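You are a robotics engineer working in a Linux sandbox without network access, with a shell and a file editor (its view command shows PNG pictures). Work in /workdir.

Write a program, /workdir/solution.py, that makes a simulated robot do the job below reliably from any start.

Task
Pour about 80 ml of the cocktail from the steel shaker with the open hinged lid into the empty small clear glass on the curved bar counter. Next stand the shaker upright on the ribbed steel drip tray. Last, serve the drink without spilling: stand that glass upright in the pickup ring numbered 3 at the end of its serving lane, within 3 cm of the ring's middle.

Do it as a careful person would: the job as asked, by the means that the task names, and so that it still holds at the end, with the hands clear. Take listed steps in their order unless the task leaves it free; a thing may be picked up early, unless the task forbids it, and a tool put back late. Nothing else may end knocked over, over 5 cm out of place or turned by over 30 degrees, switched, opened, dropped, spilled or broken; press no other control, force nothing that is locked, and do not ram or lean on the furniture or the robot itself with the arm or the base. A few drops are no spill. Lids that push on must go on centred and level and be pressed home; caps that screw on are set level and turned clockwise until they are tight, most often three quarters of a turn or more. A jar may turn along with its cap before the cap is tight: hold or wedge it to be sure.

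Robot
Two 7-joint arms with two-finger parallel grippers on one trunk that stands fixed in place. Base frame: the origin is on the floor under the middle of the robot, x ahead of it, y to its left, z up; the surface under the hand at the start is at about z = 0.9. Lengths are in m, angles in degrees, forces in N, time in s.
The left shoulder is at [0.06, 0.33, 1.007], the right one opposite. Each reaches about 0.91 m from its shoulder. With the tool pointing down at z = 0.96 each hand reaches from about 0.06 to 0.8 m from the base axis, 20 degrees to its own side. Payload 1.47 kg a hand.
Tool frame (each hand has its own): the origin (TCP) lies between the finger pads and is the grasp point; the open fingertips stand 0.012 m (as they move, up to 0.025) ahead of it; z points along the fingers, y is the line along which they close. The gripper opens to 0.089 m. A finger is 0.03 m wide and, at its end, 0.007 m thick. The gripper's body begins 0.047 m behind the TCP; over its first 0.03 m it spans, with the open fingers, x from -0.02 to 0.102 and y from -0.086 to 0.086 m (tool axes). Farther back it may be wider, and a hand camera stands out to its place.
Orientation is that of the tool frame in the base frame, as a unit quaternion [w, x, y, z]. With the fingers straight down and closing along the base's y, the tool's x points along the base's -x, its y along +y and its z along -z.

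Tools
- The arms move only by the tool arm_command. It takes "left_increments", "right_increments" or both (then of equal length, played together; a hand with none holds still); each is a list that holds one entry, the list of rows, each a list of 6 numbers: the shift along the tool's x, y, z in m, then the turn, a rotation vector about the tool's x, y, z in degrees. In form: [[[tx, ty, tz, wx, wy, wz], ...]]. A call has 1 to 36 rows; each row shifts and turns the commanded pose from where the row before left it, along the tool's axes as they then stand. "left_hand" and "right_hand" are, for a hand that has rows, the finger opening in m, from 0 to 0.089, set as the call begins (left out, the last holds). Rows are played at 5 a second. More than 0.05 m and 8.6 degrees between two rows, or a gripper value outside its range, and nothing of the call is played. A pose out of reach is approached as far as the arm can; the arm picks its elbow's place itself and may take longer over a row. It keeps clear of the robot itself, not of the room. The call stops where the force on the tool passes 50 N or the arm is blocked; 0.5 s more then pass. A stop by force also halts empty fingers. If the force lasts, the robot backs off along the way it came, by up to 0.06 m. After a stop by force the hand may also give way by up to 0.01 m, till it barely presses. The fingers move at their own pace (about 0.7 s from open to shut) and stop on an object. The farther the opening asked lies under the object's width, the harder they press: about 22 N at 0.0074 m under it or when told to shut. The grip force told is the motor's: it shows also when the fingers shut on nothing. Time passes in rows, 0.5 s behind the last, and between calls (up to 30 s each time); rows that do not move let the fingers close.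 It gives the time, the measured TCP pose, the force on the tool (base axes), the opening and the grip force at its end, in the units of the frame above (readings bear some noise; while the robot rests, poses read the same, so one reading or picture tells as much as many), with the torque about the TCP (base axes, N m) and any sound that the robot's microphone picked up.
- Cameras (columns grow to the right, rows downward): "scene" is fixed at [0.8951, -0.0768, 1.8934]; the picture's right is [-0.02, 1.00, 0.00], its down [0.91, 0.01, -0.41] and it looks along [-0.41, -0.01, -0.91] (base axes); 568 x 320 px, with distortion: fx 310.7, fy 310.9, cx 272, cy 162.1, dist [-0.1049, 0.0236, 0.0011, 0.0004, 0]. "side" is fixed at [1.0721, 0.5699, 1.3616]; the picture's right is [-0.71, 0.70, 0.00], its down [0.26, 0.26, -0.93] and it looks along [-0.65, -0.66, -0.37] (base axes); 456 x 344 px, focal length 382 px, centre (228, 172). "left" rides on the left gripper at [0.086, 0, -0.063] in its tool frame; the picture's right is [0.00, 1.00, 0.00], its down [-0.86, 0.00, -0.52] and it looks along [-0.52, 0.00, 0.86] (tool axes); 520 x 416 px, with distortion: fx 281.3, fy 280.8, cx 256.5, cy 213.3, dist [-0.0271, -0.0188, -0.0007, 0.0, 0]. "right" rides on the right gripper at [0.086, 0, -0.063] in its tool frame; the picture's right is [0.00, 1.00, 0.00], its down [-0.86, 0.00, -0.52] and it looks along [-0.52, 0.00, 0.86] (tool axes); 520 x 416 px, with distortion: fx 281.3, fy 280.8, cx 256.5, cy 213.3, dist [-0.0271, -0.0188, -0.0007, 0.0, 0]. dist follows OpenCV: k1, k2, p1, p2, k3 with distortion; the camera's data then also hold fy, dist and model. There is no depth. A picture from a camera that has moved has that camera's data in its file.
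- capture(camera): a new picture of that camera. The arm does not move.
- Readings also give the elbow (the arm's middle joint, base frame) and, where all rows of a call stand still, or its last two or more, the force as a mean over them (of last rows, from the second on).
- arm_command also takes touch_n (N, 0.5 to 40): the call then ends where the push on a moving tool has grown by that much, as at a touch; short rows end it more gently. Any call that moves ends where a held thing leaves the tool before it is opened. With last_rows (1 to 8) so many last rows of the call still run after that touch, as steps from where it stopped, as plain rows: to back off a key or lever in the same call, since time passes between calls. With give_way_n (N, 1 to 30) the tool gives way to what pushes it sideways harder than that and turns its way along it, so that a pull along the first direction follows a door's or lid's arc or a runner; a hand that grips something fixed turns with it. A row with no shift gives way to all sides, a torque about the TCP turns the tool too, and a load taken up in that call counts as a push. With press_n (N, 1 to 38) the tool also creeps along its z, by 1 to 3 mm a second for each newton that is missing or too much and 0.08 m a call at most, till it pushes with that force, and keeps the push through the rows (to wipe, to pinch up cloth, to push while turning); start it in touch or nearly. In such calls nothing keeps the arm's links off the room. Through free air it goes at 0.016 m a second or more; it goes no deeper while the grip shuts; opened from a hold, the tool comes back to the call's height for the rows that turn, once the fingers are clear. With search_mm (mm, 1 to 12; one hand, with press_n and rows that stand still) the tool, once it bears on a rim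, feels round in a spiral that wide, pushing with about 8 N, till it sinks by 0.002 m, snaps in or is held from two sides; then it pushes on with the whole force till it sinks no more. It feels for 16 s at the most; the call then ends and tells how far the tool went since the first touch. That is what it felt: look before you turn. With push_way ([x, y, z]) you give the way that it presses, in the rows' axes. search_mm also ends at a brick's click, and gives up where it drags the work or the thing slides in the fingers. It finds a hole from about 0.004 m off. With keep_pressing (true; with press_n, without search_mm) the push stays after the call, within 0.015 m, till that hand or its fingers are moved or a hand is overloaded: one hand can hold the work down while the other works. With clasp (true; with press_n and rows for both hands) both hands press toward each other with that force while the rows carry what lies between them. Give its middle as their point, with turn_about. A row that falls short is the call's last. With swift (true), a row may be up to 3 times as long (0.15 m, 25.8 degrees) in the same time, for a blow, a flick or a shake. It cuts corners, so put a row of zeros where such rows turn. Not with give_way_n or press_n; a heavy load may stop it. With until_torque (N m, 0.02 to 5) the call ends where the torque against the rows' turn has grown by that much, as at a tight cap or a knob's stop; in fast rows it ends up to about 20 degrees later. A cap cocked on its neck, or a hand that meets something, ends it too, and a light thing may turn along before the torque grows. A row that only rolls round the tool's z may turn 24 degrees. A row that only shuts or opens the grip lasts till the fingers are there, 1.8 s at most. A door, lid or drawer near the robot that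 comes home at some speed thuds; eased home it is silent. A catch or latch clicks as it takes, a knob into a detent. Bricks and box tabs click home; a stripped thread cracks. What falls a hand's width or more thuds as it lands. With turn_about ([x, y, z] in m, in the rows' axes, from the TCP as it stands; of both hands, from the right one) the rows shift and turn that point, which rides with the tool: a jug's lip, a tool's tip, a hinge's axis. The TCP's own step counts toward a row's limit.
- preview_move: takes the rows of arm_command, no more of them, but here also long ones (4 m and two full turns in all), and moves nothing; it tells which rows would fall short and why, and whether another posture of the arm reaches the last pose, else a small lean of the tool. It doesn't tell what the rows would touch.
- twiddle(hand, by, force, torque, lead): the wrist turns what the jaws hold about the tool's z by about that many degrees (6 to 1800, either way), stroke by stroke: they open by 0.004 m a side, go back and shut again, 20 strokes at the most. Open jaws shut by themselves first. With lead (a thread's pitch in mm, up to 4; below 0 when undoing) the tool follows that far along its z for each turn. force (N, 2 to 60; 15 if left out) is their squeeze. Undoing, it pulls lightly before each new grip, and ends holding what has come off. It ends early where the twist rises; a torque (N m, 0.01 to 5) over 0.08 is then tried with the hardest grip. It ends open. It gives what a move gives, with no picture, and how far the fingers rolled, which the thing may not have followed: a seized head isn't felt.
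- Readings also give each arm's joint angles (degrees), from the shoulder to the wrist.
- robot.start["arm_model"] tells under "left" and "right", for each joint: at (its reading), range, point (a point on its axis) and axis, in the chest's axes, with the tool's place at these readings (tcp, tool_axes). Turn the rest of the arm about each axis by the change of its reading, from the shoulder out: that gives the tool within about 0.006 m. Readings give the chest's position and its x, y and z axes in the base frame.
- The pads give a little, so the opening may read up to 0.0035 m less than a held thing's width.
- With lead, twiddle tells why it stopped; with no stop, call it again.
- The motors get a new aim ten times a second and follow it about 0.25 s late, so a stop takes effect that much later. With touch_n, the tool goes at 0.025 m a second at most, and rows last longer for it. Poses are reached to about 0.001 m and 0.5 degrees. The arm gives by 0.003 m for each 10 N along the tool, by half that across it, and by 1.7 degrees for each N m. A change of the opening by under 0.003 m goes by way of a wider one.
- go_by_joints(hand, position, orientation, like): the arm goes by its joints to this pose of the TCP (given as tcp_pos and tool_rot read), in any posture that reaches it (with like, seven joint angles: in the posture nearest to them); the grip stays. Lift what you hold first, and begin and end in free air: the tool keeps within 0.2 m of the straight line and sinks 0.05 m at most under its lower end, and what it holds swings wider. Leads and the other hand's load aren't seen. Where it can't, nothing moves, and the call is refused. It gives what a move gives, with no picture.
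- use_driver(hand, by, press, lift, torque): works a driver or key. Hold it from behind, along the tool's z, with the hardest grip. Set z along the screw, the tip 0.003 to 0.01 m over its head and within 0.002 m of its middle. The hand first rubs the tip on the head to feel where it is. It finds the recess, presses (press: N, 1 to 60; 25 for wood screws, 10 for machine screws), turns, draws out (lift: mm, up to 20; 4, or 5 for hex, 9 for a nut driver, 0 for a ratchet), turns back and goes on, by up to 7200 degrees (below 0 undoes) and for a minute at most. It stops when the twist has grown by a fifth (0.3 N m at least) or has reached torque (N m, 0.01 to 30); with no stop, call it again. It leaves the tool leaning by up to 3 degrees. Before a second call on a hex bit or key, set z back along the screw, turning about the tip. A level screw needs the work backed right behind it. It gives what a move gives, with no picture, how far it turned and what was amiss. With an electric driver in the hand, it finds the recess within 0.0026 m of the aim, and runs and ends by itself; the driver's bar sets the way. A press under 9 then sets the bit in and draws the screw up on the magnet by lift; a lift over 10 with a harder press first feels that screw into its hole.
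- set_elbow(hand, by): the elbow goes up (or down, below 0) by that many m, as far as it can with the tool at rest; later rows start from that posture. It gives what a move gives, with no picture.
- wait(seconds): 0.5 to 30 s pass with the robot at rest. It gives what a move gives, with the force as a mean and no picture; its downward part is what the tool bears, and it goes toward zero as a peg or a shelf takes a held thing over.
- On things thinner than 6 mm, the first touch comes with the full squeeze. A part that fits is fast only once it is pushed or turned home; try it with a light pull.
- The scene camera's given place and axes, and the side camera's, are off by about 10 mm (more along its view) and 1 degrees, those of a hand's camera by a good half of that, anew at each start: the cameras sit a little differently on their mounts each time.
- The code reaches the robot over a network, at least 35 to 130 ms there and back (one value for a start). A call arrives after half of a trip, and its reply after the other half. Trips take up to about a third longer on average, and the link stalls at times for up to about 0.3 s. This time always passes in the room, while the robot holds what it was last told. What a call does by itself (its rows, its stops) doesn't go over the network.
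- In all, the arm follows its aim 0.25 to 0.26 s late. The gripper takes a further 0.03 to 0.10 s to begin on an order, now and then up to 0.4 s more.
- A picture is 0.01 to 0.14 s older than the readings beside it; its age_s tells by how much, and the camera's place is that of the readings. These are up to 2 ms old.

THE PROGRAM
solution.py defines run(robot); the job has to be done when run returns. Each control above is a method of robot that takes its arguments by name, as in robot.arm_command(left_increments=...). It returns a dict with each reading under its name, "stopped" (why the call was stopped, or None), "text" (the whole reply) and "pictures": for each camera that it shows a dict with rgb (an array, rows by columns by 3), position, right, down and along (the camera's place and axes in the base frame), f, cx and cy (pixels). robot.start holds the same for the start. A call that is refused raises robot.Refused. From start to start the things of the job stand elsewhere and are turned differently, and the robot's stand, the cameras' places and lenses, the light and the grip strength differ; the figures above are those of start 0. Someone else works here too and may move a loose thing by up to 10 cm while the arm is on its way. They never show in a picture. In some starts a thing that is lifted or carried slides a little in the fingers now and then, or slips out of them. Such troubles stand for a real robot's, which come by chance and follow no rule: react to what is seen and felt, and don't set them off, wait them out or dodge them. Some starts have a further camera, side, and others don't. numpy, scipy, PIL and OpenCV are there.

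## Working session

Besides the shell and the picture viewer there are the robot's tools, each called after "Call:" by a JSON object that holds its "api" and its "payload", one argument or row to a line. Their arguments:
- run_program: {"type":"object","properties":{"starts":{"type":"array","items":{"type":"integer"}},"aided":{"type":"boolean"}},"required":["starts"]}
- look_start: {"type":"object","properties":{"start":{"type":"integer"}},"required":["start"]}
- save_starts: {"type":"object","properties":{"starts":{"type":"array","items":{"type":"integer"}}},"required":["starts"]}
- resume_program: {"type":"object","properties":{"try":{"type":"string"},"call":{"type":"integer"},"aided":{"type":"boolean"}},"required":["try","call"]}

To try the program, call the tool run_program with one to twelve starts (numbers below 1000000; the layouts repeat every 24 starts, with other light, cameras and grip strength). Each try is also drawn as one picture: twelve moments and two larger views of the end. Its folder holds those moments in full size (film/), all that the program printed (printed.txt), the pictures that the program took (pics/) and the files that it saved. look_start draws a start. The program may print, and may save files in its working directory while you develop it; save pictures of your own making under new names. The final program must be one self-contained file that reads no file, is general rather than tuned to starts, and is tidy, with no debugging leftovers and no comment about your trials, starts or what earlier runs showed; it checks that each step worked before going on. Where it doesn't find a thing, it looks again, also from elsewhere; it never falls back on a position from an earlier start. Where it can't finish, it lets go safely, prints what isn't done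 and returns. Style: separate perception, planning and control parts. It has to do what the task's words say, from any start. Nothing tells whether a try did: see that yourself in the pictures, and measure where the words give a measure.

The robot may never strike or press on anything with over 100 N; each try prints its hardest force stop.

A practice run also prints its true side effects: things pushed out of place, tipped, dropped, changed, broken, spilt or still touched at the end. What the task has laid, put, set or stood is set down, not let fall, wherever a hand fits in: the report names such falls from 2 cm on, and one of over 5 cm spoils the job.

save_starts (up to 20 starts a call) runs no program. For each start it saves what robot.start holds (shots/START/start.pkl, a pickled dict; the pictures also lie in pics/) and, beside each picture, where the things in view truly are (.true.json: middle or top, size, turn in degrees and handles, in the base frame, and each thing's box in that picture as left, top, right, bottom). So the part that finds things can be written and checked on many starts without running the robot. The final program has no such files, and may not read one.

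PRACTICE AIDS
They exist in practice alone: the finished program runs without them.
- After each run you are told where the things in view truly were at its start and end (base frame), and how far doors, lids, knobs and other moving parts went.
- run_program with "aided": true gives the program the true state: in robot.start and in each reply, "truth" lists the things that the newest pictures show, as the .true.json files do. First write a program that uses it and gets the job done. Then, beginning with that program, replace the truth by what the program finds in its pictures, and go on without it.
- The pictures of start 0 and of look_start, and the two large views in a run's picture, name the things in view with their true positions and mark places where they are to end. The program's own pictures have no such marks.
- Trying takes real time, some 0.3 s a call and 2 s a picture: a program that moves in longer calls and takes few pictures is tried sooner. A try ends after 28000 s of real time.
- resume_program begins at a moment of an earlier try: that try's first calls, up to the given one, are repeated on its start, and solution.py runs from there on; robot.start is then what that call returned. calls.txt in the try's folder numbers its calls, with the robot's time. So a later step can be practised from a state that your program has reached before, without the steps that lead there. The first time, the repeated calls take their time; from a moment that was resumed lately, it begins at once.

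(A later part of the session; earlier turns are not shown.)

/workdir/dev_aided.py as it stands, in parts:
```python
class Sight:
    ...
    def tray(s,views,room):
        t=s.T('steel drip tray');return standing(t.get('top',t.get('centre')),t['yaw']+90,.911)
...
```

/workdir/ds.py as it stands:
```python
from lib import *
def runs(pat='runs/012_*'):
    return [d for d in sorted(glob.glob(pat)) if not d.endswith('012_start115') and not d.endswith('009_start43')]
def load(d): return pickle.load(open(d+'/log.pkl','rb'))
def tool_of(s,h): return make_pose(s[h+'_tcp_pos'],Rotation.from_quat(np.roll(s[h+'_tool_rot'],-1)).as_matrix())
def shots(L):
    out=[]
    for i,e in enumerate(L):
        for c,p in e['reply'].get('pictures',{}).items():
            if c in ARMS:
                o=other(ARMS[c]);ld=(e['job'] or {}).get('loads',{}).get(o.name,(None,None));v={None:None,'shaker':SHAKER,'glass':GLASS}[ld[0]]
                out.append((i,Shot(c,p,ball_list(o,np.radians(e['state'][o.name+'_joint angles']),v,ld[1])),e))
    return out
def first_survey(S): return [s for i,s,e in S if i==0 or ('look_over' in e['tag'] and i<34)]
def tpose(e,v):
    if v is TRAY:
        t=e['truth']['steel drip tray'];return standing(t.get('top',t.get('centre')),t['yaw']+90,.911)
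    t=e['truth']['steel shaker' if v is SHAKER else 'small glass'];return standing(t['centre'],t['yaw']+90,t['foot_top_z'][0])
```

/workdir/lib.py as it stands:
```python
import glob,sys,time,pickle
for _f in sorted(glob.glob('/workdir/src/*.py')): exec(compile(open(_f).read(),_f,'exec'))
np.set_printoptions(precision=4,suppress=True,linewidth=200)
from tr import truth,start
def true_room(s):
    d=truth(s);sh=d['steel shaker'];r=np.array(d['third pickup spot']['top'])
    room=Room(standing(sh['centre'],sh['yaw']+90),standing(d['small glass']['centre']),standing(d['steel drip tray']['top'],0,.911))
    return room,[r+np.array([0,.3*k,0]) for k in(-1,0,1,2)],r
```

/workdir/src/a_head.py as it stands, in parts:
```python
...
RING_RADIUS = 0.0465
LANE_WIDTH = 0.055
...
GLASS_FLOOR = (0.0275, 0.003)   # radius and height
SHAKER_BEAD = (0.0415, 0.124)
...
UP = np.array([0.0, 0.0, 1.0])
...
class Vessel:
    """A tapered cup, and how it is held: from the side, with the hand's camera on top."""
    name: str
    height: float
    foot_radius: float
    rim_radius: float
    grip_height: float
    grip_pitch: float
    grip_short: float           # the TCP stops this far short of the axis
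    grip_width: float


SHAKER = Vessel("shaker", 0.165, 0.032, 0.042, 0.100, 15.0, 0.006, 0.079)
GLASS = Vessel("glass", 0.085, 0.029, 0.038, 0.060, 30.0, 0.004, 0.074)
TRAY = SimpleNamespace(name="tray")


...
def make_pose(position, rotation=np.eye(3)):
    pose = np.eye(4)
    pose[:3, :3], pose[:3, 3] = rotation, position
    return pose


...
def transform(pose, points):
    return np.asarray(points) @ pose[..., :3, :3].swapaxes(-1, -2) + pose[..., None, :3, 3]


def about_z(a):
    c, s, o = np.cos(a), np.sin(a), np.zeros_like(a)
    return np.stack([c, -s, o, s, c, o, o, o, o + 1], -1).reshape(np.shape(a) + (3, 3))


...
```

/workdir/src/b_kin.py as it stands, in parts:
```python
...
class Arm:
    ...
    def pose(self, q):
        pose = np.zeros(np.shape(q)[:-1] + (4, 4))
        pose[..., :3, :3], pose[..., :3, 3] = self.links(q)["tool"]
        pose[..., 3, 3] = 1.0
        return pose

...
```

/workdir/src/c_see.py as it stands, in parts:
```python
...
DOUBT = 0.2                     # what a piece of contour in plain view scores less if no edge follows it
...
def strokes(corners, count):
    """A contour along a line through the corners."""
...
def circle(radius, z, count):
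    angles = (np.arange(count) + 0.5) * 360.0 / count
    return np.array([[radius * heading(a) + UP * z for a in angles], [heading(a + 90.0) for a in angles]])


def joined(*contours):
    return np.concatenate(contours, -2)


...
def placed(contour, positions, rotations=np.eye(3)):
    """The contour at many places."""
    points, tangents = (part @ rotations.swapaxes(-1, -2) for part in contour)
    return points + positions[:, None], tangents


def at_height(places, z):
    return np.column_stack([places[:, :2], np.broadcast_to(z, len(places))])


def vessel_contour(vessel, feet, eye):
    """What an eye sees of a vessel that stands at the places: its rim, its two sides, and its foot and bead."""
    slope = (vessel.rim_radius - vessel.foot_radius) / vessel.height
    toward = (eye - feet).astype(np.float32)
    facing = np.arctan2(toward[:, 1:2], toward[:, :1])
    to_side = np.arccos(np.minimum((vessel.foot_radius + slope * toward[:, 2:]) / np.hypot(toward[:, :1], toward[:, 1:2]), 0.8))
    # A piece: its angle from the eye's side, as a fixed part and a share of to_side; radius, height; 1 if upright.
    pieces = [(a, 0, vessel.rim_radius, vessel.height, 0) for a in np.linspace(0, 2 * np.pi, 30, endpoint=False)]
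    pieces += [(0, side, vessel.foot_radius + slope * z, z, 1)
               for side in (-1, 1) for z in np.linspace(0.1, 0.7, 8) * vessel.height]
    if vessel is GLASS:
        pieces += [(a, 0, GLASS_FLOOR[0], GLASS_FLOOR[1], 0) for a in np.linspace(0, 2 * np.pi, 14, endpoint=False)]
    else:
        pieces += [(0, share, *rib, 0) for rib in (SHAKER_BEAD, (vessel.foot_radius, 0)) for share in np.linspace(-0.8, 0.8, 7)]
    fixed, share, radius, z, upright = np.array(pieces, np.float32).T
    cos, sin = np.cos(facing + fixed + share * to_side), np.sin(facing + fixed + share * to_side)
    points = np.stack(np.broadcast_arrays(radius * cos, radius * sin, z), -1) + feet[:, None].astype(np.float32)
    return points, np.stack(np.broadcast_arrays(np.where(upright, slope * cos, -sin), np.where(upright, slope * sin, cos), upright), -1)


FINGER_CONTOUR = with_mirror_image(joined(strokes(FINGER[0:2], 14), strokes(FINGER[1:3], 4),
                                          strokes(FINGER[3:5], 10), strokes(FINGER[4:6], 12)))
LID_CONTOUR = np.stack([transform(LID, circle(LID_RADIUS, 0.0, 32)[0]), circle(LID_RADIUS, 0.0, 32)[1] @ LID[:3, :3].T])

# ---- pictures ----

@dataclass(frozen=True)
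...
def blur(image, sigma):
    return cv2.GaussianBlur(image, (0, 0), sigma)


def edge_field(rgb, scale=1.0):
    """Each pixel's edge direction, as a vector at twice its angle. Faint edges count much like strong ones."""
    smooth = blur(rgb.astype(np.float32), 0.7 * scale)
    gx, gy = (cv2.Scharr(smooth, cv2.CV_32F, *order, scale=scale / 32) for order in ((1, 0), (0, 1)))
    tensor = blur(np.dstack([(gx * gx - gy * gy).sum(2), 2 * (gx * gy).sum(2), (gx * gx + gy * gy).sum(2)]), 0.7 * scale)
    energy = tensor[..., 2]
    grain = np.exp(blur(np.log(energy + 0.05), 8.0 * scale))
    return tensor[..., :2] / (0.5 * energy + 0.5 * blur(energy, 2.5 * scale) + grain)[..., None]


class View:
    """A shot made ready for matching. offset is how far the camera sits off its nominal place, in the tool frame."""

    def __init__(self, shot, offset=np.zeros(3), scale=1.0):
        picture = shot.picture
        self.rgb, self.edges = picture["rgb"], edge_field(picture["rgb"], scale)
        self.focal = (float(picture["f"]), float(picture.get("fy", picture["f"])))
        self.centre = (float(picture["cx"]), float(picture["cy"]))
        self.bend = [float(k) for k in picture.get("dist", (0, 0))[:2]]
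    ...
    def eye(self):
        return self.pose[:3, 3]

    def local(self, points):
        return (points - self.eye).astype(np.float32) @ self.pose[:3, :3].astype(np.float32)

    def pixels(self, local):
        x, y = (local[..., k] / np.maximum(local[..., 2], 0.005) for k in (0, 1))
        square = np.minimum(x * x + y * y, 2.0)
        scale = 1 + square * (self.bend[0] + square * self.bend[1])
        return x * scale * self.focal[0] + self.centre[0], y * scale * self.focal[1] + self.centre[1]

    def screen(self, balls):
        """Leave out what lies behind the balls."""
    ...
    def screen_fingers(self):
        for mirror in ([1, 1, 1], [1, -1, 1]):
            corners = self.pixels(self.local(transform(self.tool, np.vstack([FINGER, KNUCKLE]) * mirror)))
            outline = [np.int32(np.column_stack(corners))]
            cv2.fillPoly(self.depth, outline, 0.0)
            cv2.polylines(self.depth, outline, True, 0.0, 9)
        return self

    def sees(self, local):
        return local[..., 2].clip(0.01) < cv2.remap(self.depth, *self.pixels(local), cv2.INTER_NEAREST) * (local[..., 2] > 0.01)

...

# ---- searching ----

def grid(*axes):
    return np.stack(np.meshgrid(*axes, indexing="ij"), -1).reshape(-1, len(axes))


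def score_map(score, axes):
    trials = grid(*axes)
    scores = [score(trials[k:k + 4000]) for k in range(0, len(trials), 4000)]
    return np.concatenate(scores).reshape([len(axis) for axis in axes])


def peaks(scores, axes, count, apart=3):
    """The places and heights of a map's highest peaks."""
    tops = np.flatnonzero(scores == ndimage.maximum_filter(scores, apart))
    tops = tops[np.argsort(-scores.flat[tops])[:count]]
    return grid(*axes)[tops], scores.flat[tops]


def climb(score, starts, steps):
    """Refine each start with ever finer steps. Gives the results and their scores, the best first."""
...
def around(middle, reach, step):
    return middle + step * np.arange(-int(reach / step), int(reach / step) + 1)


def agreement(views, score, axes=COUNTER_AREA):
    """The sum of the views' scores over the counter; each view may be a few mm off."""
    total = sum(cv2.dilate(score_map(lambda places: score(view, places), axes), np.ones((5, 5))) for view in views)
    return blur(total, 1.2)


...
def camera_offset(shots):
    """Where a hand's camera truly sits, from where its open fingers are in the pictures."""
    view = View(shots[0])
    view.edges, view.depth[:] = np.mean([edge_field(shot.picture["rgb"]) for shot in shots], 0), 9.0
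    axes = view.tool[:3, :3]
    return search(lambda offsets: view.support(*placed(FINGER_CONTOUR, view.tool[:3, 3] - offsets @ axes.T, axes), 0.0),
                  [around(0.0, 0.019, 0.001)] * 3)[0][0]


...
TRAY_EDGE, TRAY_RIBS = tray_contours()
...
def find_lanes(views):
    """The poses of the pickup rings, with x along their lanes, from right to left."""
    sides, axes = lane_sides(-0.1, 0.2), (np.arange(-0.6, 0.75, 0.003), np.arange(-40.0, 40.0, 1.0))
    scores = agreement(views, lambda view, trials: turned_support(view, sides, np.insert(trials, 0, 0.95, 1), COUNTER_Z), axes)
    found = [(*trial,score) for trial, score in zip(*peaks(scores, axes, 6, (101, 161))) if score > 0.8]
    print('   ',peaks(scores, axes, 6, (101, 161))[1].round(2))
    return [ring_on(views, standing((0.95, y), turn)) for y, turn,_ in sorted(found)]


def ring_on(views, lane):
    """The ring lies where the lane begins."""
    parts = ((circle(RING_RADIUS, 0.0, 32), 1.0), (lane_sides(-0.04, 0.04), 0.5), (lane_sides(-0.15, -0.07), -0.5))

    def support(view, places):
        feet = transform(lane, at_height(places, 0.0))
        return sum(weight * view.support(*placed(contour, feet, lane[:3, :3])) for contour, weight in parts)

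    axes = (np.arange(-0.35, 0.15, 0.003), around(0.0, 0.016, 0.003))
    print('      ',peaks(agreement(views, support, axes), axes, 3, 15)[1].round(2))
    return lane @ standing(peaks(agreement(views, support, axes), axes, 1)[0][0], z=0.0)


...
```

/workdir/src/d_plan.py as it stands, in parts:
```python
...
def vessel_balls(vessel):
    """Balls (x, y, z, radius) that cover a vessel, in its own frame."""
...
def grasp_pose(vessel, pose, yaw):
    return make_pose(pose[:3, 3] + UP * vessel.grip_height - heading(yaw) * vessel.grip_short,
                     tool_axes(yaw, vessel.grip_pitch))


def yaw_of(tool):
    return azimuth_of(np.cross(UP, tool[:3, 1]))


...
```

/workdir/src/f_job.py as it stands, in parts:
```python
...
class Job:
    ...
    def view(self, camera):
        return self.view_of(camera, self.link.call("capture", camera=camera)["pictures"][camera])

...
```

```bash
cd /workdir; cat > g6.py <<'E'
from ds import *
OFF=pickle.load(open('off.pkl','rb'));LAN=pickle.load(open('lan.pkl','rb'))
def tensor(rgb,pre,ten):
    s=blur(rgb.astype(np.float32),pre);gx,gy=(cv2.Scharr(s,cv2.CV_32F,*o,scale=1/32) for o in((1,0),(0,1)))
    return blur(np.dstack([(gx*gx-gy*gy).sum(2),2*(gx*gy).sum(2),(gx*gx+gy*gy).sum(2)]),ten),gx.mean(2),gy.mean(2),s.mean(2)
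def band(w,lanes,tray,mm):
    m=np.zeros(w.depth.shape,np.uint8)
    for l in lanes:
        th=int(np.clip(2*mm*.001*281/np.linalg.norm(w.eye-l[:3,3]),3,60))
        for c in[circle(RING_RADIUS,0,40)[0][list(range(40))+[0]]]+[strokes([(-.065,y,0),(.3,y,0)],20)[0] for y in(-.0275,0,.0275)]+[strokes([(-.06,-.03,0),(-.06,.03,0)],4)[0]]:
            lo=w.local(transform(l,c));lo=lo[lo[:,2]>.05]
            if len(lo)>1: cv2.polylines(m,[np.int32(np.column_stack(w.pixels(lo)))],False,1,th)
    lo=w.local(transform(tray,TRAY_EDGE[0]*1.06))
    if lo[:,2].min()>.03: cv2.fillPoly(m,[np.int32(np.column_stack(w.pixels(lo)))],1)
    return m>0
VAR=eval(sys.argv[1]);R=[];rng=np.random.default_rng(0);names=[]
for d in runs()+runs('runs/009*'):
    L=load(d);S=shots(L)
    for i,s,e in S:
        if 'small glass' not in e['truth'] or 'grip' in e['tag'] or i==0 or rng.random()>float(sys.argv[2]): continue
        T=tpose(e,GLASS)[:3,3];sh=tpose(e,SHAKER)
        if T[2]>.905 or sh[2,3]>.905 and sh[2,3]<.915 or 'pour>tip' in e['tag'][-8:]: continue
        w=View(s,OFF[d][s.hand]).screen_fingers();B=vessel_balls(SHAKER);w.screen(np.c_[transform(sh,B[:,:3]),B[:,3]])
        dist=np.linalg.norm(w.eye-T)
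        if w.sees(w.local(vessel_contour(GLASS,T[None],w.eye)[0])).mean()<.8 or dist<.2 or dist>.7: continue
        st=dist*1.6/281;G=grid(around(T[0],.09,st),around(T[1],.09,st));G=G[:32000];near=np.linalg.norm(G-T[:2],axis=1)
        P,Tg=vessel_contour(GLASS,at_height(G,.9),w.eye);lo=w.local(P);Tg=Tg@w.pose[:3,:3].astype(np.float32);uv=w.pixels(lo);see=w.sees(lo)
        du,dv=(Tg[...,k]*lo[...,2]-lo[...,k]*Tg[...,2] for k in(0,1));n=du*du+dv*dv+1e-12;c,sn=(dv*dv-du*du)/n,-2*du*dv/n;row=[];ln=np.sqrt(n)/lo[...,2]**2
        for v in VAR:
            g=lambda k,x:v.get(k,x)
            Tn,gx,gy,br=tensor(w.rgb,g('pre',.6),g('ten',.6));en=Tn[...,2]
            gr=np.exp(blur(np.log(en+.05),8))*g('gm',.5)
            f=Tn[...,:2]/(.5*en+.5*blur(en,g('loc',1.5))+gr)[...,None];ok=np.ones(en.shape,np.float32)
            if g('mm',0): ok[band(w,LAN[d],tpose(e,TRAY),v['mm'])&(cv2.dilate(en,np.ones((3,3)))>g('E',0))]=0
            if g('S',0): ok*=1/(1+(blur(en,1)/v['S']))
            ed=cv2.remap(np.dstack([f,ok]),*uv,cv2.INTER_LINEAR);a=ed[...,0]*c+ed[...,1]*sn
            W=np.r_[np.full(30,1.),np.full(16,g('ws',.8)),np.full(14,g('wf',1.3))].astype(np.float32)*(ln if g('len',1) else 1)
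            if g('pw',0): a=np.abs(a)*a/np.maximum(np.hypot(ed[...,0],ed[...,1]),1e-3);a=np.maximum(a,g('lo',-1))
            a=((a-.2)*see*ed[...,2]*W).sum(-1)/W.sum(-1);row.append((a[near<.009].max(),a[near>.02].max(),np.median(a[near>.02])))
        R.append(row);names.append((d[-3:],i))
R=np.array(R);print(len(R))
for k,v in enumerate(VAR):
    r=(R[:,k,0]-R[:,k,2])/(R[:,k,1]-R[:,k,2]);print(v,'ratio',np.quantile(r,[0,.03,.1,.25,.5]).round(2),'true',np.quantile(R[:,k,0],[0,.1,.5]).round(2),'false',np.quantile(R[:,k,1],[.5,.9,1]).round(2))
print([(names[j],round(r[j],2)) for j in np.argsort(r)[:8]])
E
(OMP_NUM_THREADS=1 python g6.py "[dict(len=0),{},dict(mm=4),dict(mm=7),dict(mm=7,E=10),dict(mm=7,E=40),dict(mm=10,E=10)]" .7 > o1.txt &); time OMP_NUM_THREADS=1 python g6.py "[dict(S=30),dict(S=150),dict(S=150,mm=7,E=10),dict(mm=7,E=10,wf=2),dict(mm=7,E=10,ws=1.5),dict(mm=7,E=10,pw=1),dict(mm=7,E=10,pw=1,lo=-.1)]" .7; sleep 5; cat o1.txt
```

```text
126
{'S': 30} ratio [0.55 0.82 1.   1.15 1.41] true [0.   0.03 0.08] false [0.03 0.07 0.1 ]
{'S': 150} ratio [0.81 0.88 1.14 1.41 1.74] true [0.02 0.08 0.21] false [0.04 0.12 0.19]
{'S': 150, 'mm': 7, 'E': 10} ratio [0.8  0.89 1.19 1.4  1.77] true [0.02 0.08 0.21] false [0.05 0.11 0.19]
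{'mm': 7, 'E': 10, 'wf': 2} ratio [0.78 1.09 1.32 1.62 2.05] true [0.05 0.19 0.37] false [0.09 0.15 0.24]
{'mm': 7, 'E': 10, 'ws': 1.5} ratio [0.83 1.07 1.26 1.57 1.93] true [0.07 0.23 0.42] false [0.12 0.21 0.27]
{'mm': 7, 'E': 10, 'pw': 1} ratio [0.65 1.11 1.3  1.69 2.23] true [0.03 0.17 0.35] false [0.07 0.13 0.2 ]
{'mm': 7, 'E': 10, 'pw': 1, 'lo': -0.1} ratio [0.56 1.06 1.37 1.73 2.3 ] true [0.05 0.17 0.36] false [0.09 0.16 0.23]
[(('104', 21), np.float32(0.56)), (('t99', 107), np.float32(0.91)), (('108', 22), np.float32(0.94)), (('t48', 109), np.float32(0.99)), (('t96', 170), np.float32(1.08)), (('117', 15), np.float32(1.1)), (('104', 142), np.float32(1.1)), (('t48', 107), np.float32(1.12))]
126
{'len': 0} ratio [0.58 0.85 1.07 1.4  1.87] true [0.04 0.21 0.38] false [0.12 0.23 0.45]
{} ratio [0.7  0.84 1.19 1.42 1.97] true [0.   0.21 0.4 ] false [0.11 0.21 0.45]
{'mm': 4} ratio [0.66 1.13 1.28 1.64 2.13] true [0.03 0.2  0.4 ] false [0.09 0.16 0.24]
{'mm': 7} ratio [0.66 1.12 1.3  1.68 2.12] true [0.05 0.2  0.4 ] false [0.09 0.16 0.23]
{'mm': 7, 'E': 10} ratio [0.67 1.12 1.3  1.68 2.13] true [0.05 0.2  0.4 ] false [0.09 0.16 0.23]
{'mm': 7, 'E': 40} ratio [0.67 1.12 1.31 1.67 2.13] true [0.05 0.2  0.4 ] false [0.09 0.16 0.23]
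{'mm': 10, 'E': 10} ratio [0.75 1.11 1.25 1.63 2.14] true [0.07 0.19 0.4 ] false [0.1  0.16 0.23]
[(('104', 21), np.float32(0.75)), (('t99', 107), np.float32(0.87)), (('108', 22), np.float32(1.05)), (('104', 142), np.float32(1.09)), (('t53', 104), np.float32(1.12)), (('100', 53), np.float32(1.16)), (('t96', 170), np.float32(1.16)), (('t48', 109), np.float32(1.18))]
real	1m55.562s
user	1m51.598s
sys	0m1.566s
```

```bash
cd /workdir && python - <<'E'
p='/workdir/src/c_see.py';s=open(p).read()
a=s.index('def vessel_contour');b=s.index('FINGER_CONTOUR =')
s=s[:a]+'''def contour_pieces(vessel):
    """Rim, sides, and floor or foot and bead. A piece has an angle from the eye's side (a fixed part and a
    share of the angle to the vessel's side), a radius, a height, and a length round or up the wall."""
    def ring(radius, z, count):
        return [(a, 0, radius, z, 2 * np.pi * radius / count, 0) for a in np.arange(count) * 2 * np.pi / count]

    def front(radius, z):
        return [(0, share, radius, z, 0.3 * radius, 0) for share in np.linspace(-0.8, 0.8, 7)]

    sides = [(0, side, vessel.foot_radius + vessel.slope * z, z, 0, 0.075 * vessel.height)
             for side in (-1, 1) for z in np.linspace(0.1, 0.7, 8) * vessel.height]
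    rest = ring(*GLASS_FLOOR, 16) if vessel is GLASS else front(*SHAKER_BEAD) + front(vessel.foot_radius, 0.0)
    return np.array(ring(vessel.rim_radius, vessel.height, 30) + sides + rest, np.float32).T


def vessel_contour(vessel, feet, eye):
    """What an eye sees of a vessel that stands at each of the places."""
    fixed, share, radius, z, round_, up = contour_pieces(vessel)
    x, y, rise = (eye - feet).astype(np.float32).T[..., None]
    to_side = np.arccos(np.minimum((vessel.foot_radius + vessel.slope * rise) / np.hypot(x, y), 0.9))
    angle = np.arctan2(y, x) + fixed + share * to_side
    cos, sin, out = np.cos(angle), np.sin(angle), up * vessel.slope
    points = np.stack(np.broadcast_arrays(radius * cos, radius * sin, z), -1) + feet[:, None].astype(np.float32)
    return points, np.stack(np.broadcast_arrays(out * cos - round_ * sin, out * sin + round_ * cos, up), -1)


'''+s[b:]
a=s.index('def edge_field');b=s.index('class View')
s=s[:a]+'''def edge_tensor(rgb, scale=1.0):
    """Each pixel's edge as a vector at twice its angle, and its energy."""
    smooth = blur(rgb.astype(np.float32), 0.6 * scale)
    gx, gy = (cv2.Scharr(smooth, cv2.CV_32F, *order, scale=scale / 32) for order in ((1, 0), (0, 1)))
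    tensor = blur(np.dstack([(gx * gx - gy * gy).sum(2), 2 * (gx * gy).sum(2), (gx * gx + gy * gy).sum(2)]), 0.6 * scale)
    return tensor[..., :2], tensor[..., 2]


def edge_field(rgb, scale=1.0):
    """The edges, scaled so that a faint one that stands out of the grain counts much like a strong one."""
    edges, energy = edge_tensor(rgb, scale)
    grain = np.exp(blur(np.log(energy + 0.05), 8.0 * scale))
    return 2 * edges / (energy + blur(energy, 1.5 * scale) + grain)[..., None]


'''+s[b:]
a=s.index('    def sees(');b=s.index('# ---- searching')
s=s[:a]+'''    def screen_marks(self, lanes, tray):
        """Leave out the strong edges of the lanes, the rings and the tray."""
        marks = np.zeros(self.depth.shape, np.uint8)
        for lane in lanes:
            points = self.local(transform(lane, LANE_MARKS))
            points = points[points[:, 2] > 0.05]
            for u, v, depth in zip(*self.pixels(points), points[:, 2]):
                cv2.circle(marks, (int(u), int(v)), int(0.007 * self.focal[0] / depth) + 1, 1, -1)
        points = self.local(transform(tray, 1.06 * TRAY_EDGE[0]))
        if points[:, 2].min() > 0.03:
            cv2.fillPoly(marks, [np.int32(np.column_stack(self.pixels(points)))], 1)
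        self.depth[(marks > 0) & (cv2.dilate(edge_tensor(self.rgb)[1], None) > 15.0)] = 0.0

    def sees(self, local):
        return (local[..., 2] > 0.01) & (local[..., 2] < cv2.remap(self.depth, *self.pixels(local), cv2.INTER_NEAREST))

    def support(self, points, tangents):
        """How well edges follow each of many contours: about 0.4 for a true one, 0 if hidden, -DOUBT for a false one."""
        local, tangents = self.local(points), tangents.astype(np.float32) @ self.pose[:3, :3].astype(np.float32)
        du, dv = (tangents[..., k] * local[..., 2] - local[..., k] * tangents[..., 2] for k in (0, 1))
        square = du * du + dv * dv + 1e-16
        edge = cv2.remap(self.edges, *self.pixels(local), cv2.INTER_LINEAR)
        along = (edge[..., 0] * (dv * dv - du * du) - edge[..., 1] * 2 * du * dv) / square
        fit = along * np.abs(along) / (np.hypot(edge[..., 0], edge[..., 1]) + 1e-3)
        length = np.sqrt(square) / np.maximum(local[..., 2], 0.03) ** 2
        return ((fit - DOUBT) * self.sees(local) * length).sum(-1) / length.sum(-1)


'''+s[b:]
s=s.replace("axes), 0.0),\n","axes)),\n")
s=s.replace('''# ---- pictures ----
''','''LANE_MARKS = joined(circle(RING_RADIUS, 0.0, 48), strokes([(-0.06, -0.03, 0.0), (-0.06, 0.03, 0.0)], 10),
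                    *[strokes([(-0.065, y, 0.0), (0.3, y, 0.0)], 60) for y in (-LANE_WIDTH / 2, 0.0, LANE_WIDTH / 2)])[0]


# ---- pictures ----
''')
s=s.replace("    print('   ',peaks(scores, axes, 6, (101, 161))[1].round(2))\n","")
s=s.replace("    print('      ',peaks(agreement(views, support, axes), axes, 3, 15)[1].round(2))\n","")
s+='''def lid_support(views, foot, turns):
    rotations = about_z(np.radians(turns))
    return sum(view.support(*placed(LID_CONTOUR, np.tile(foot, (len(turns), 1)), rotations)) for view in views)


def held_poses(vessel, tool, trials):
    """The held vessel's poses for trials: how far its rim is off (ahead, aside, up), and its pitch and roll."""
    upright = tool @ np.linalg.inv(grasp_pose(vessel, np.eye(4), 0.0))
    rotations = upright[:3, :3] @ Rotation.from_euler("yx", trials[:, 3:], degrees=True).as_matrix()
    return transform(upright, trials[:, :3] + UP * vessel.height) - rotations[..., 2] * vessel.height, rotations


def find_held(vessel, shot, offset):
    rim = circle(vessel.rim_radius, vessel.height, 48)
    coarse, fine = View(shot, offset, 3.0), View(shot, offset)

    def support(view):
        return lambda trials: view.support(*placed(rim, *held_poses(vessel, view.tool, trials)))

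    axes = [around(0.0, 0.03, 0.002), around(0.0, 0.0061, 0.002), np.arange(-0.044, 0.009, 0.002), around(0.0, 30.0, 5.0), np.zeros(1)]
    starts = peaks(score_map(support(coarse), axes), axes, 8)[0]
    starts = climb(support(coarse), starts, [0.001, 0.001, 0.001, 2.0, 2.0])[0]
    found, scores = climb(support(fine), starts, [0.0005, 0.0005, 0.0005, 1.0, 1.0])
    foot, rotation = held_poses(vessel, fine.tool, found[:1])
    return np.linalg.inv(fine.tool) @ make_pose(foot[0], rotation[0]), scores[0], found[0]


'''
open(p,'w').write(s)
p='/workdir/src/a_head.py';s=open(p).read()
s=s.replace('''    grip_width: float

''','''    grip_width: float

    @property
    def slope(self):
        return (self.rim_radius - self.foot_radius) / self.height

''',1)
open(p,'w').write(s)
E
cat > g7.py <<'E'
from ds import *;from cam import gam;from mont import *
OFF=pickle.load(open('off.pkl','rb'));ims=[];lab=[]
for d in (runs()+runs('runs/009*'))[int(sys.argv[1])::2]:
    L=load(d);S=shots(L)
    for i,s,e in S:
        n,g=(e['job'] or {'loads':{s.hand:(None,0)}})['loads'][s.hand]
        if n is None: continue
        v=SHAKER if n=='shaker' else GLASS;t=time.time();G,sc,par=find_held(v,s,OFF[d][s.hand]);tt=e['truth']['steel shaker' if v is SHAKER else 'small glass']
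        tool=tool_of(e['state'],s.hand);P=tool@G;err=(transform(P,[UP*v.height/2])[0]-tt['centre'])@about_z(np.radians(yaw_of(tool)))
        print(d[-3:],i,n[0],'sc %.2f'%sc,(par*[1000,1000,1000,1,1]).round(),'err',(err*1000).round(),'tilt %.0f true %s'%(np.degrees(np.arccos(P[2,2])),tt['tilt']),'w%.1f'%(e['state'][s.hand+'_grip_width']*1000),flush=True)
E
(OMP_NUM_THREADS=1 python g7.py 0 > o1.txt &); time OMP_NUM_THREADS=1 python g7.py 1 > o2.txt; sleep 8; cat o1.txt o2.txt | tr -s ' ' | sed 's/\. / /g;s/\.\]/]/g'
```

```text
100 49 s sc 0.75 [-0 0 -0 0 -1] err [-1 -0 0] tilt 1 true 0 w79.6
100 57 s sc 0.76 [-1 0 -0 0 -0] err [-1 1 0] tilt 0 true 1 w79.6
100 74 s sc 0.73 [ 0 0 -0 0 -0] err [-1 0 0] tilt 1 true 1 w79.6
100 80 s sc 0.69 [-1 0 -0 -0 -0] err [-0 -0 0] tilt 0 true 1 w79.6
100 114 g sc 0.47 [ 1 -1 0 3 2] err [-1 0 1] tilt 4 true 0 w75.3
100 116 g sc 0.51 [ -4 -1 -1 -11 3] err [3 1 0] tilt 11 true 0 w75.3
103 82 s sc 0.65 [ 1 -0 1 2 0] err [-2 0 -0] tilt 2 true 0 w79.0
103 91 s sc 0.65 [ 2 -1 1 2 2] err [-1 1 -0] tilt 2 true 1 w79.0
103 109 s sc 0.66 [ 2 -1 1 1 1] err [-1 1 -0] tilt 2 true 0 w79.0
103 114 s sc 0.59 [ 2 -0 0 -0 0] err [ 1 -1 -1] tilt 1 true 1 w79.0
103 149 g sc 0.51 [ -3 0 0 -14 -2] err [ 6 -1 2] tilt 14 true 0 w73.7
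103 151 g sc 0.47 [ -4 0 0 -17 -2] err [ 7 -1 2] tilt 17 true 0 w73.7
107 46 g sc 0.48 [-4 -1 1 -5 2] err [ 3 1 -0] tilt 5 true 0 w75.3
107 48 g sc 0.41 [-4 -0 1 -4 1] err [ 1 -0 0] tilt 4 true 1 w75.3
107 77 s sc 0.59 [ 0 0 -1 -0 -0] err [-1 -0 0] tilt 0 true 0 w79.8
107 87 s sc 0.60 [ 0 0 -1 0 0] err [-0 0 -1] tilt 0 true 0 w79.8
107 105 s sc 0.57 [ 1 1 -1 -0 -0] err [-0 1 -0] tilt 0 true 0 w79.8
107 110 s sc 0.54 [ 0 1 -2 -2 -0] err [ 2 0 -0] tilt 1 true 0 w79.8
107 141 g sc 0.51 [ -4 0 1 -12 -1] err [ 5 -1 1] tilt 12 true 0 w74.5
107 143 g sc 0.46 [ 1 1 2 4 -3] err [-1 -1 0] tilt 5 true 0 w74.5
117 48 g sc 0.45 [ 2 0 0 2 -0] err [-0 -0 0] tilt 2 true 0 w74.0
117 50 g sc 0.39 [ 1 -1 0 0 2] err [-0 1 0] tilt 2 true 0 w74.0
117 79 s sc 0.69 [ 1 1 -0 1 -1] err [-1 -1 -0] tilt 2 true 0 w79.2
117 88 s sc 0.71 [ 1 0 -1 1 0] err [-1 1 -0] tilt 2 true 0 w78.8
117 105 s sc 0.68 [ 1 0 -1 1 0] err [-1 1 -1] tilt 1 true 0 w78.8
117 111 s sc 0.66 [ 1 1 -1 0 -0] err [ 0 0 -1] tilt 1 true 1 w78.8
117 143 g sc 0.58 [-0 0 0 -0 -1] err [-0 -1 0] tilt 1 true 0 w74.6
117 145 g sc 0.34 [ -5 -1 -1 -23 1] err [11 0 1] tilt 23 true 2 w73.6
t97 51 s sc 0.61 [-0 0 -0 0 -0] err [-1 -1 0] tilt 0 true 0 w79.0
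t97 59 s sc 0.71 [ 0 0 -0 2 -0] err [-1 -0 -1] tilt 2 true 1 w79.0
t97 77 s sc 0.68 [ 1 0 -0 2 0] err [-1 -0 -0] tilt 2 true 2 w78.2
t97 85 s sc 0.57 [ 1 -0 -1 1 1] err [ 0 1 -1] tilt 2 true 2 w78.2
t97 117 g sc 0.52 [ 1 -0 1 2 2] err [-1 1 1] tilt 2 true 0 w74.8
t97 119 g sc 0.53 [ 1 0 1 2 -0] err [-1 -0 1] tilt 2 true 0 w74.8
t99 50 g sc 0.46 [ 0 -1 1 0 2] err [-0 1 1] tilt 2 true 0 w74.0
t99 52 g sc 0.56 [ 0 -0 1 1 0] err [-0 -0 1] tilt 1 true 0 w74.0
t99 75 s sc 0.58 [ 0 -1 -1 -0 -0] err [ 1 -1 -0] tilt 1 true 0 w80.0
t99 85 s sc 0.47 [ 0 -1 -2 -0 2] err [ 0 1 -1] tilt 1 true 1 w80.0
t99 102 s sc 0.51 [ 0 -1 -1 1 1] err [-1 1 -0] tilt 1 true 1 w80.0
t99 106 s sc 0.45 [ 1 -1 -1 0 1] err [0 1 0] tilt 0 true 1 w80.0
t99 137 g sc 0.54 [-0 -0 0 1 -0] err [-0 -1 1] tilt 1 true 0 w74.4
t99 139 g sc 0.49 [ 1 -1 0 4 1] err [-2 1 0] tilt 5 true 0 w74.4
t53 40 s sc 0.41 [ 0 1 -1 -1 -0] err [ 2 -0 -1] tilt 1 true 0 w79.2
t53 47 s sc 0.51 [ 1 0 -1 -0 0] err [ 0 0 -0] tilt 1 true 1 w79.2
t53 50 s sc 0.47 [ 0 -1 0 -0 0] err [0 0 1] tilt 66 true 66 w79.2
t53 77 s sc 0.50 [2 0 0 2 0] err [-1 0 -1] tilt 2 true 0 w79.2
t53 84 s sc 0.44 [ 1 -0 0 0 0] err [-0 -1 1] tilt 1 true 1 w78.5
t53 98 s sc 0.47 [ 0 0 0 -1 0] err [ 1 1 -1] tilt 1 true 0 w79.3
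t53 105 s sc 0.50 [ 2 0 1 1 -0] err [-1 -0 -1] tilt 1 true 0 w79.3
t53 108 s sc 0.48 [ 2 1 1 0 -1] err [-0 -0 1] tilt 67 true 66 w79.3
t53 140 s sc 0.46 [2 0 1 1 0] err [0 0 0] tilt 1 true 0 w78.9
t53 147 s sc 0.52 [ 2 1 1 -0 -1] err [ 1 -1 0] tilt 1 true 0 w78.9
t53 163 g sc 0.47 [-0 -1 1 -5 3] err [2 2 0] tilt 5 true 0 w74.1
t53 165 g sc 0.49 [ -4 0 0 -18 -0] err [7 0 2] tilt 18 true 0 w74.1
102 55 s sc 0.43 [ 1 -1 -0 1 1] err [-1 0 0] tilt 1 true 0 w79.8
102 63 s sc 0.48 [ 1 -2 -0 0 1] err [-1 0 0] tilt 1 true 0 w79.8
102 80 s sc 0.44 [ 2 -2 0 1 2] err [-2 1 1] tilt 1 true 1 w79.4
102 85 s sc 0.43 [ 1 -1 -0 -0 0] err [ 1 -0 1] tilt 1 true 0 w79.4
102 117 g sc 0.49 [ 1 0 0 3 -0] err [-1 0 1] tilt 3 true 0 w74.6
102 119 g sc 0.43 [ 1 -0 0 4 0] err [-2 -0 0] tilt 4 true 0 w74.6
104 47 g sc 0.48 [ -4 0 -1 -16 -1] err [ 6 -1 1] tilt 16 true 0 w74.3
104 49 g sc 0.53 [ -3 -1 -0 -23 2] err [10 0 3] tilt 23 true 2 w73.7
104 77 s sc 0.77 [ 1 0 -1 1 -0] err [-3 -0 -0] tilt 1 true 1 w79.4
104 104 g sc 0.54 [ 0 1 0 -1 -1] err [ 0 -0 0] tilt 2 true 0 w74.6
104 106 g sc 0.54 [ 1 0 0 0 -0] err [-1 0 1] tilt 1 true 0 w74.6
104 138 s sc 0.75 [ 1 1 -1 1 -2] err [-2 -0 -0] tilt 2 true 0 w80.2
104 146 s sc 0.76 [ 0 0 -0 0 -0] err [-1 0 0] tilt 1 true 1 w80.2
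104 163 s sc 0.78 [ 0 0 -0 0 0] err [-1 1 0] tilt 1 true 0 w80.2
104 170 s sc 0.74 [ 0 1 -1 -0 -0] err [ 0 1 -2] tilt 0 true 0 w80.2
104 199 g sc 0.51 [ -5 1 -0 -16 -1] err [ 7 -1 1] tilt 16 true 0 w73.9
104 201 g sc 0.53 [ 0 -0 1 2 2] err [-2 1 1] tilt 3 true 0 w73.9
108 62 g sc 0.47 [ 0 0 1 2 -0] err [-1 -0 0] tilt 2 true 0 w74.9
108 64 g sc 0.44 [-2 0 -6 -2 2] err [ 1 0 -0] tilt 3 true 1 w76.4
108 89 s sc 0.51 [-1 0 -0 -1 -0] err [ 0 -1 -0] tilt 1 true 0 w80.0
108 97 s sc 0.45 [-0 -1 -1 -2 0] err [ 1 -1 -1] tilt 2 true 1 w80.0
108 115 s sc 0.46 [ 2 1 1 2 -1] err [-2 -0 -0] tilt 2 true 1 w78.9
108 124 s sc 0.50 [ 2 1 1 2 -0] err [-2 1 0] tilt 3 true 2 w78.9
108 157 g sc 0.43 [ 0 -0 0 0 2] err [-0 0 0] tilt 2 true 0 w73.9
108 159 g sc 0.44 [ -4 0 0 -12 1] err [ 5 -0 1] tilt 13 true 0 w73.9
t96 46 g sc 0.49 [ -3 1 -1 -10 -3] err [ 4 -2 0] tilt 11 true 0 w74.1
t96 48 g sc 0.43 [-2 -1 -1 -7 2] err [3 1 0] tilt 7 true 0 w74.1
t96 74 s sc 0.54 [ 0 -0 -1 -1 -0] err [ 1 -1 -1] tilt 1 true 0 w79.1
t96 83 s sc 0.52 [ 1 -1 -32 -2 0] err [ 1 -0 -0] tilt 2 true 2 w81.6
t96 111 s sc 0.52 [ 2 1 -16 0 -2] err [ 0 -2 -1] tilt 2 true 0 w79.8
t96 134 s sc 0.56 [-0 -0 -1 0 -1] err [ 0 -1 -0] tilt 1 true 0 w78.1
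t96 143 s sc 0.65 [ 0 -1 -1 -0 0] err [ 1 -1 -1] tilt 0 true 0 w78.1
t96 164 s sc 0.56 [-2 2 -1 -2 -3] err [ 1 -1 -1] tilt 3 true 2 w78.1
t96 169 s sc 0.55 [ 0 2 -1 0 -2] err [ 0 -0 -0] tilt 3 true 2 w78.1
t96 202 g sc 0.43 [1 0 0 3 0] err [-2 -0 -0] tilt 3 true 0 w73.8
t96 204 g sc 0.48 [ 1 0 0 5 -1] err [-2 -1 0] tilt 5 true 0 w73.8
t98 46 s sc 0.53 [ 1 -1 -0 0 2] err [-1 2 -0] tilt 2 true 0 w78.7
t98 55 s sc 0.66 [ 1 -0 -0 -1 -0] err [ 1 -1 -0] tilt 2 true 0 w78.5
t98 74 s sc 0.66 [ 0 1 -2 -1 -1] err [1 0 1] tilt 1 true 1 w78.5
t98 82 s sc 0.59 [-1 1 2 -3 -1] err [ 1 0 -0] tilt 3 true 2 w78.2
t98 113 g sc 0.58 [-3 0 -1 -8 -1] err [ 4 -0 0] tilt 9 true 0 w74.5
t98 115 g sc 0.47 [ -6 0 2 -23 -1] err [11 -0 2] tilt 23 true 4 w73.3
t48 45 g sc 0.49 [ 2 0 -0 7 0] err [-3 0 1] tilt 7 true 0 w75.8
t48 47 g sc 0.46 [ 2 0 -0 8 0] err [-4 -0 1] tilt 8 true 0 w75.8
t48 66 s sc 0.61 [ 1 1 -1 0 -2] err [ 0 -1 -1] tilt 2 true 0 w79.3
t48 73 s sc 0.63 [ 1 0 -1 0 -0] err [ 0 0 -1] tilt 0 true 0 w79.3
t48 76 s sc 0.56 [ 1 -0 -1 0 -0] err [0 0 0] tilt 66 true 66 w79.3
t48 100 s sc 0.61 [ 1 1 -1 0 -0] err [0 0 0] tilt 1 true 1 w79.3
t48 110 s sc 0.57 [ 1 0 -1 1 -1] err [-0 0 -0] tilt 1 true 0 w79.3
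t48 133 g sc 0.51 [ 1 -0 0 4 0] err [-2 0 1] tilt 4 true 0 w75.1
t48 135 g sc 0.43 [ 2 -0 0 6 1] err [-2 -1 1] tilt 6 true 0 w75.1
t56 46 g sc 0.51 [ -4 -1 -0 -14 2] err [6 1 1] tilt 14 true 0 w74.5
t56 48 g sc 0.47 [ -4 -1 -0 -16 2] err [7 1 1] tilt 16 true 0 w74.5
t56 71 s sc 0.49 [ 0 0 -2 0 -1] err [-0 -1 -1] tilt 1 true 0 w79.2
t56 79 s sc 0.42 [ 1 -2 -2 -1 2] err [ 2 0 -2] tilt 2 true 0 w79.2
t56 82 s sc 0.29 [ 4 -3 -3 -1 1] err [ 5 -2 0] tilt 65 true 66 w79.2
t56 109 s sc 0.41 [ 0 1 -1 1 -1] err [-1 -0 0] tilt 1 true 1 w79.1
t56 115 s sc 0.42 [ 1 1 -1 2 0] err [-1 1 -0] tilt 2 true 1 w79.1
t56 135 g sc 0.34 [ -3 1 -23 14 -1] err [-2 -0 0] tilt 14 true 8 w75.6
t56 137 g sc 0.31 [ -0 8 -36 8 -6] err [ 5 3 -13] tilt 10 true 8 w75.6
real	1m36.029s
user	1m23.921s
sys	0m11.369s
```

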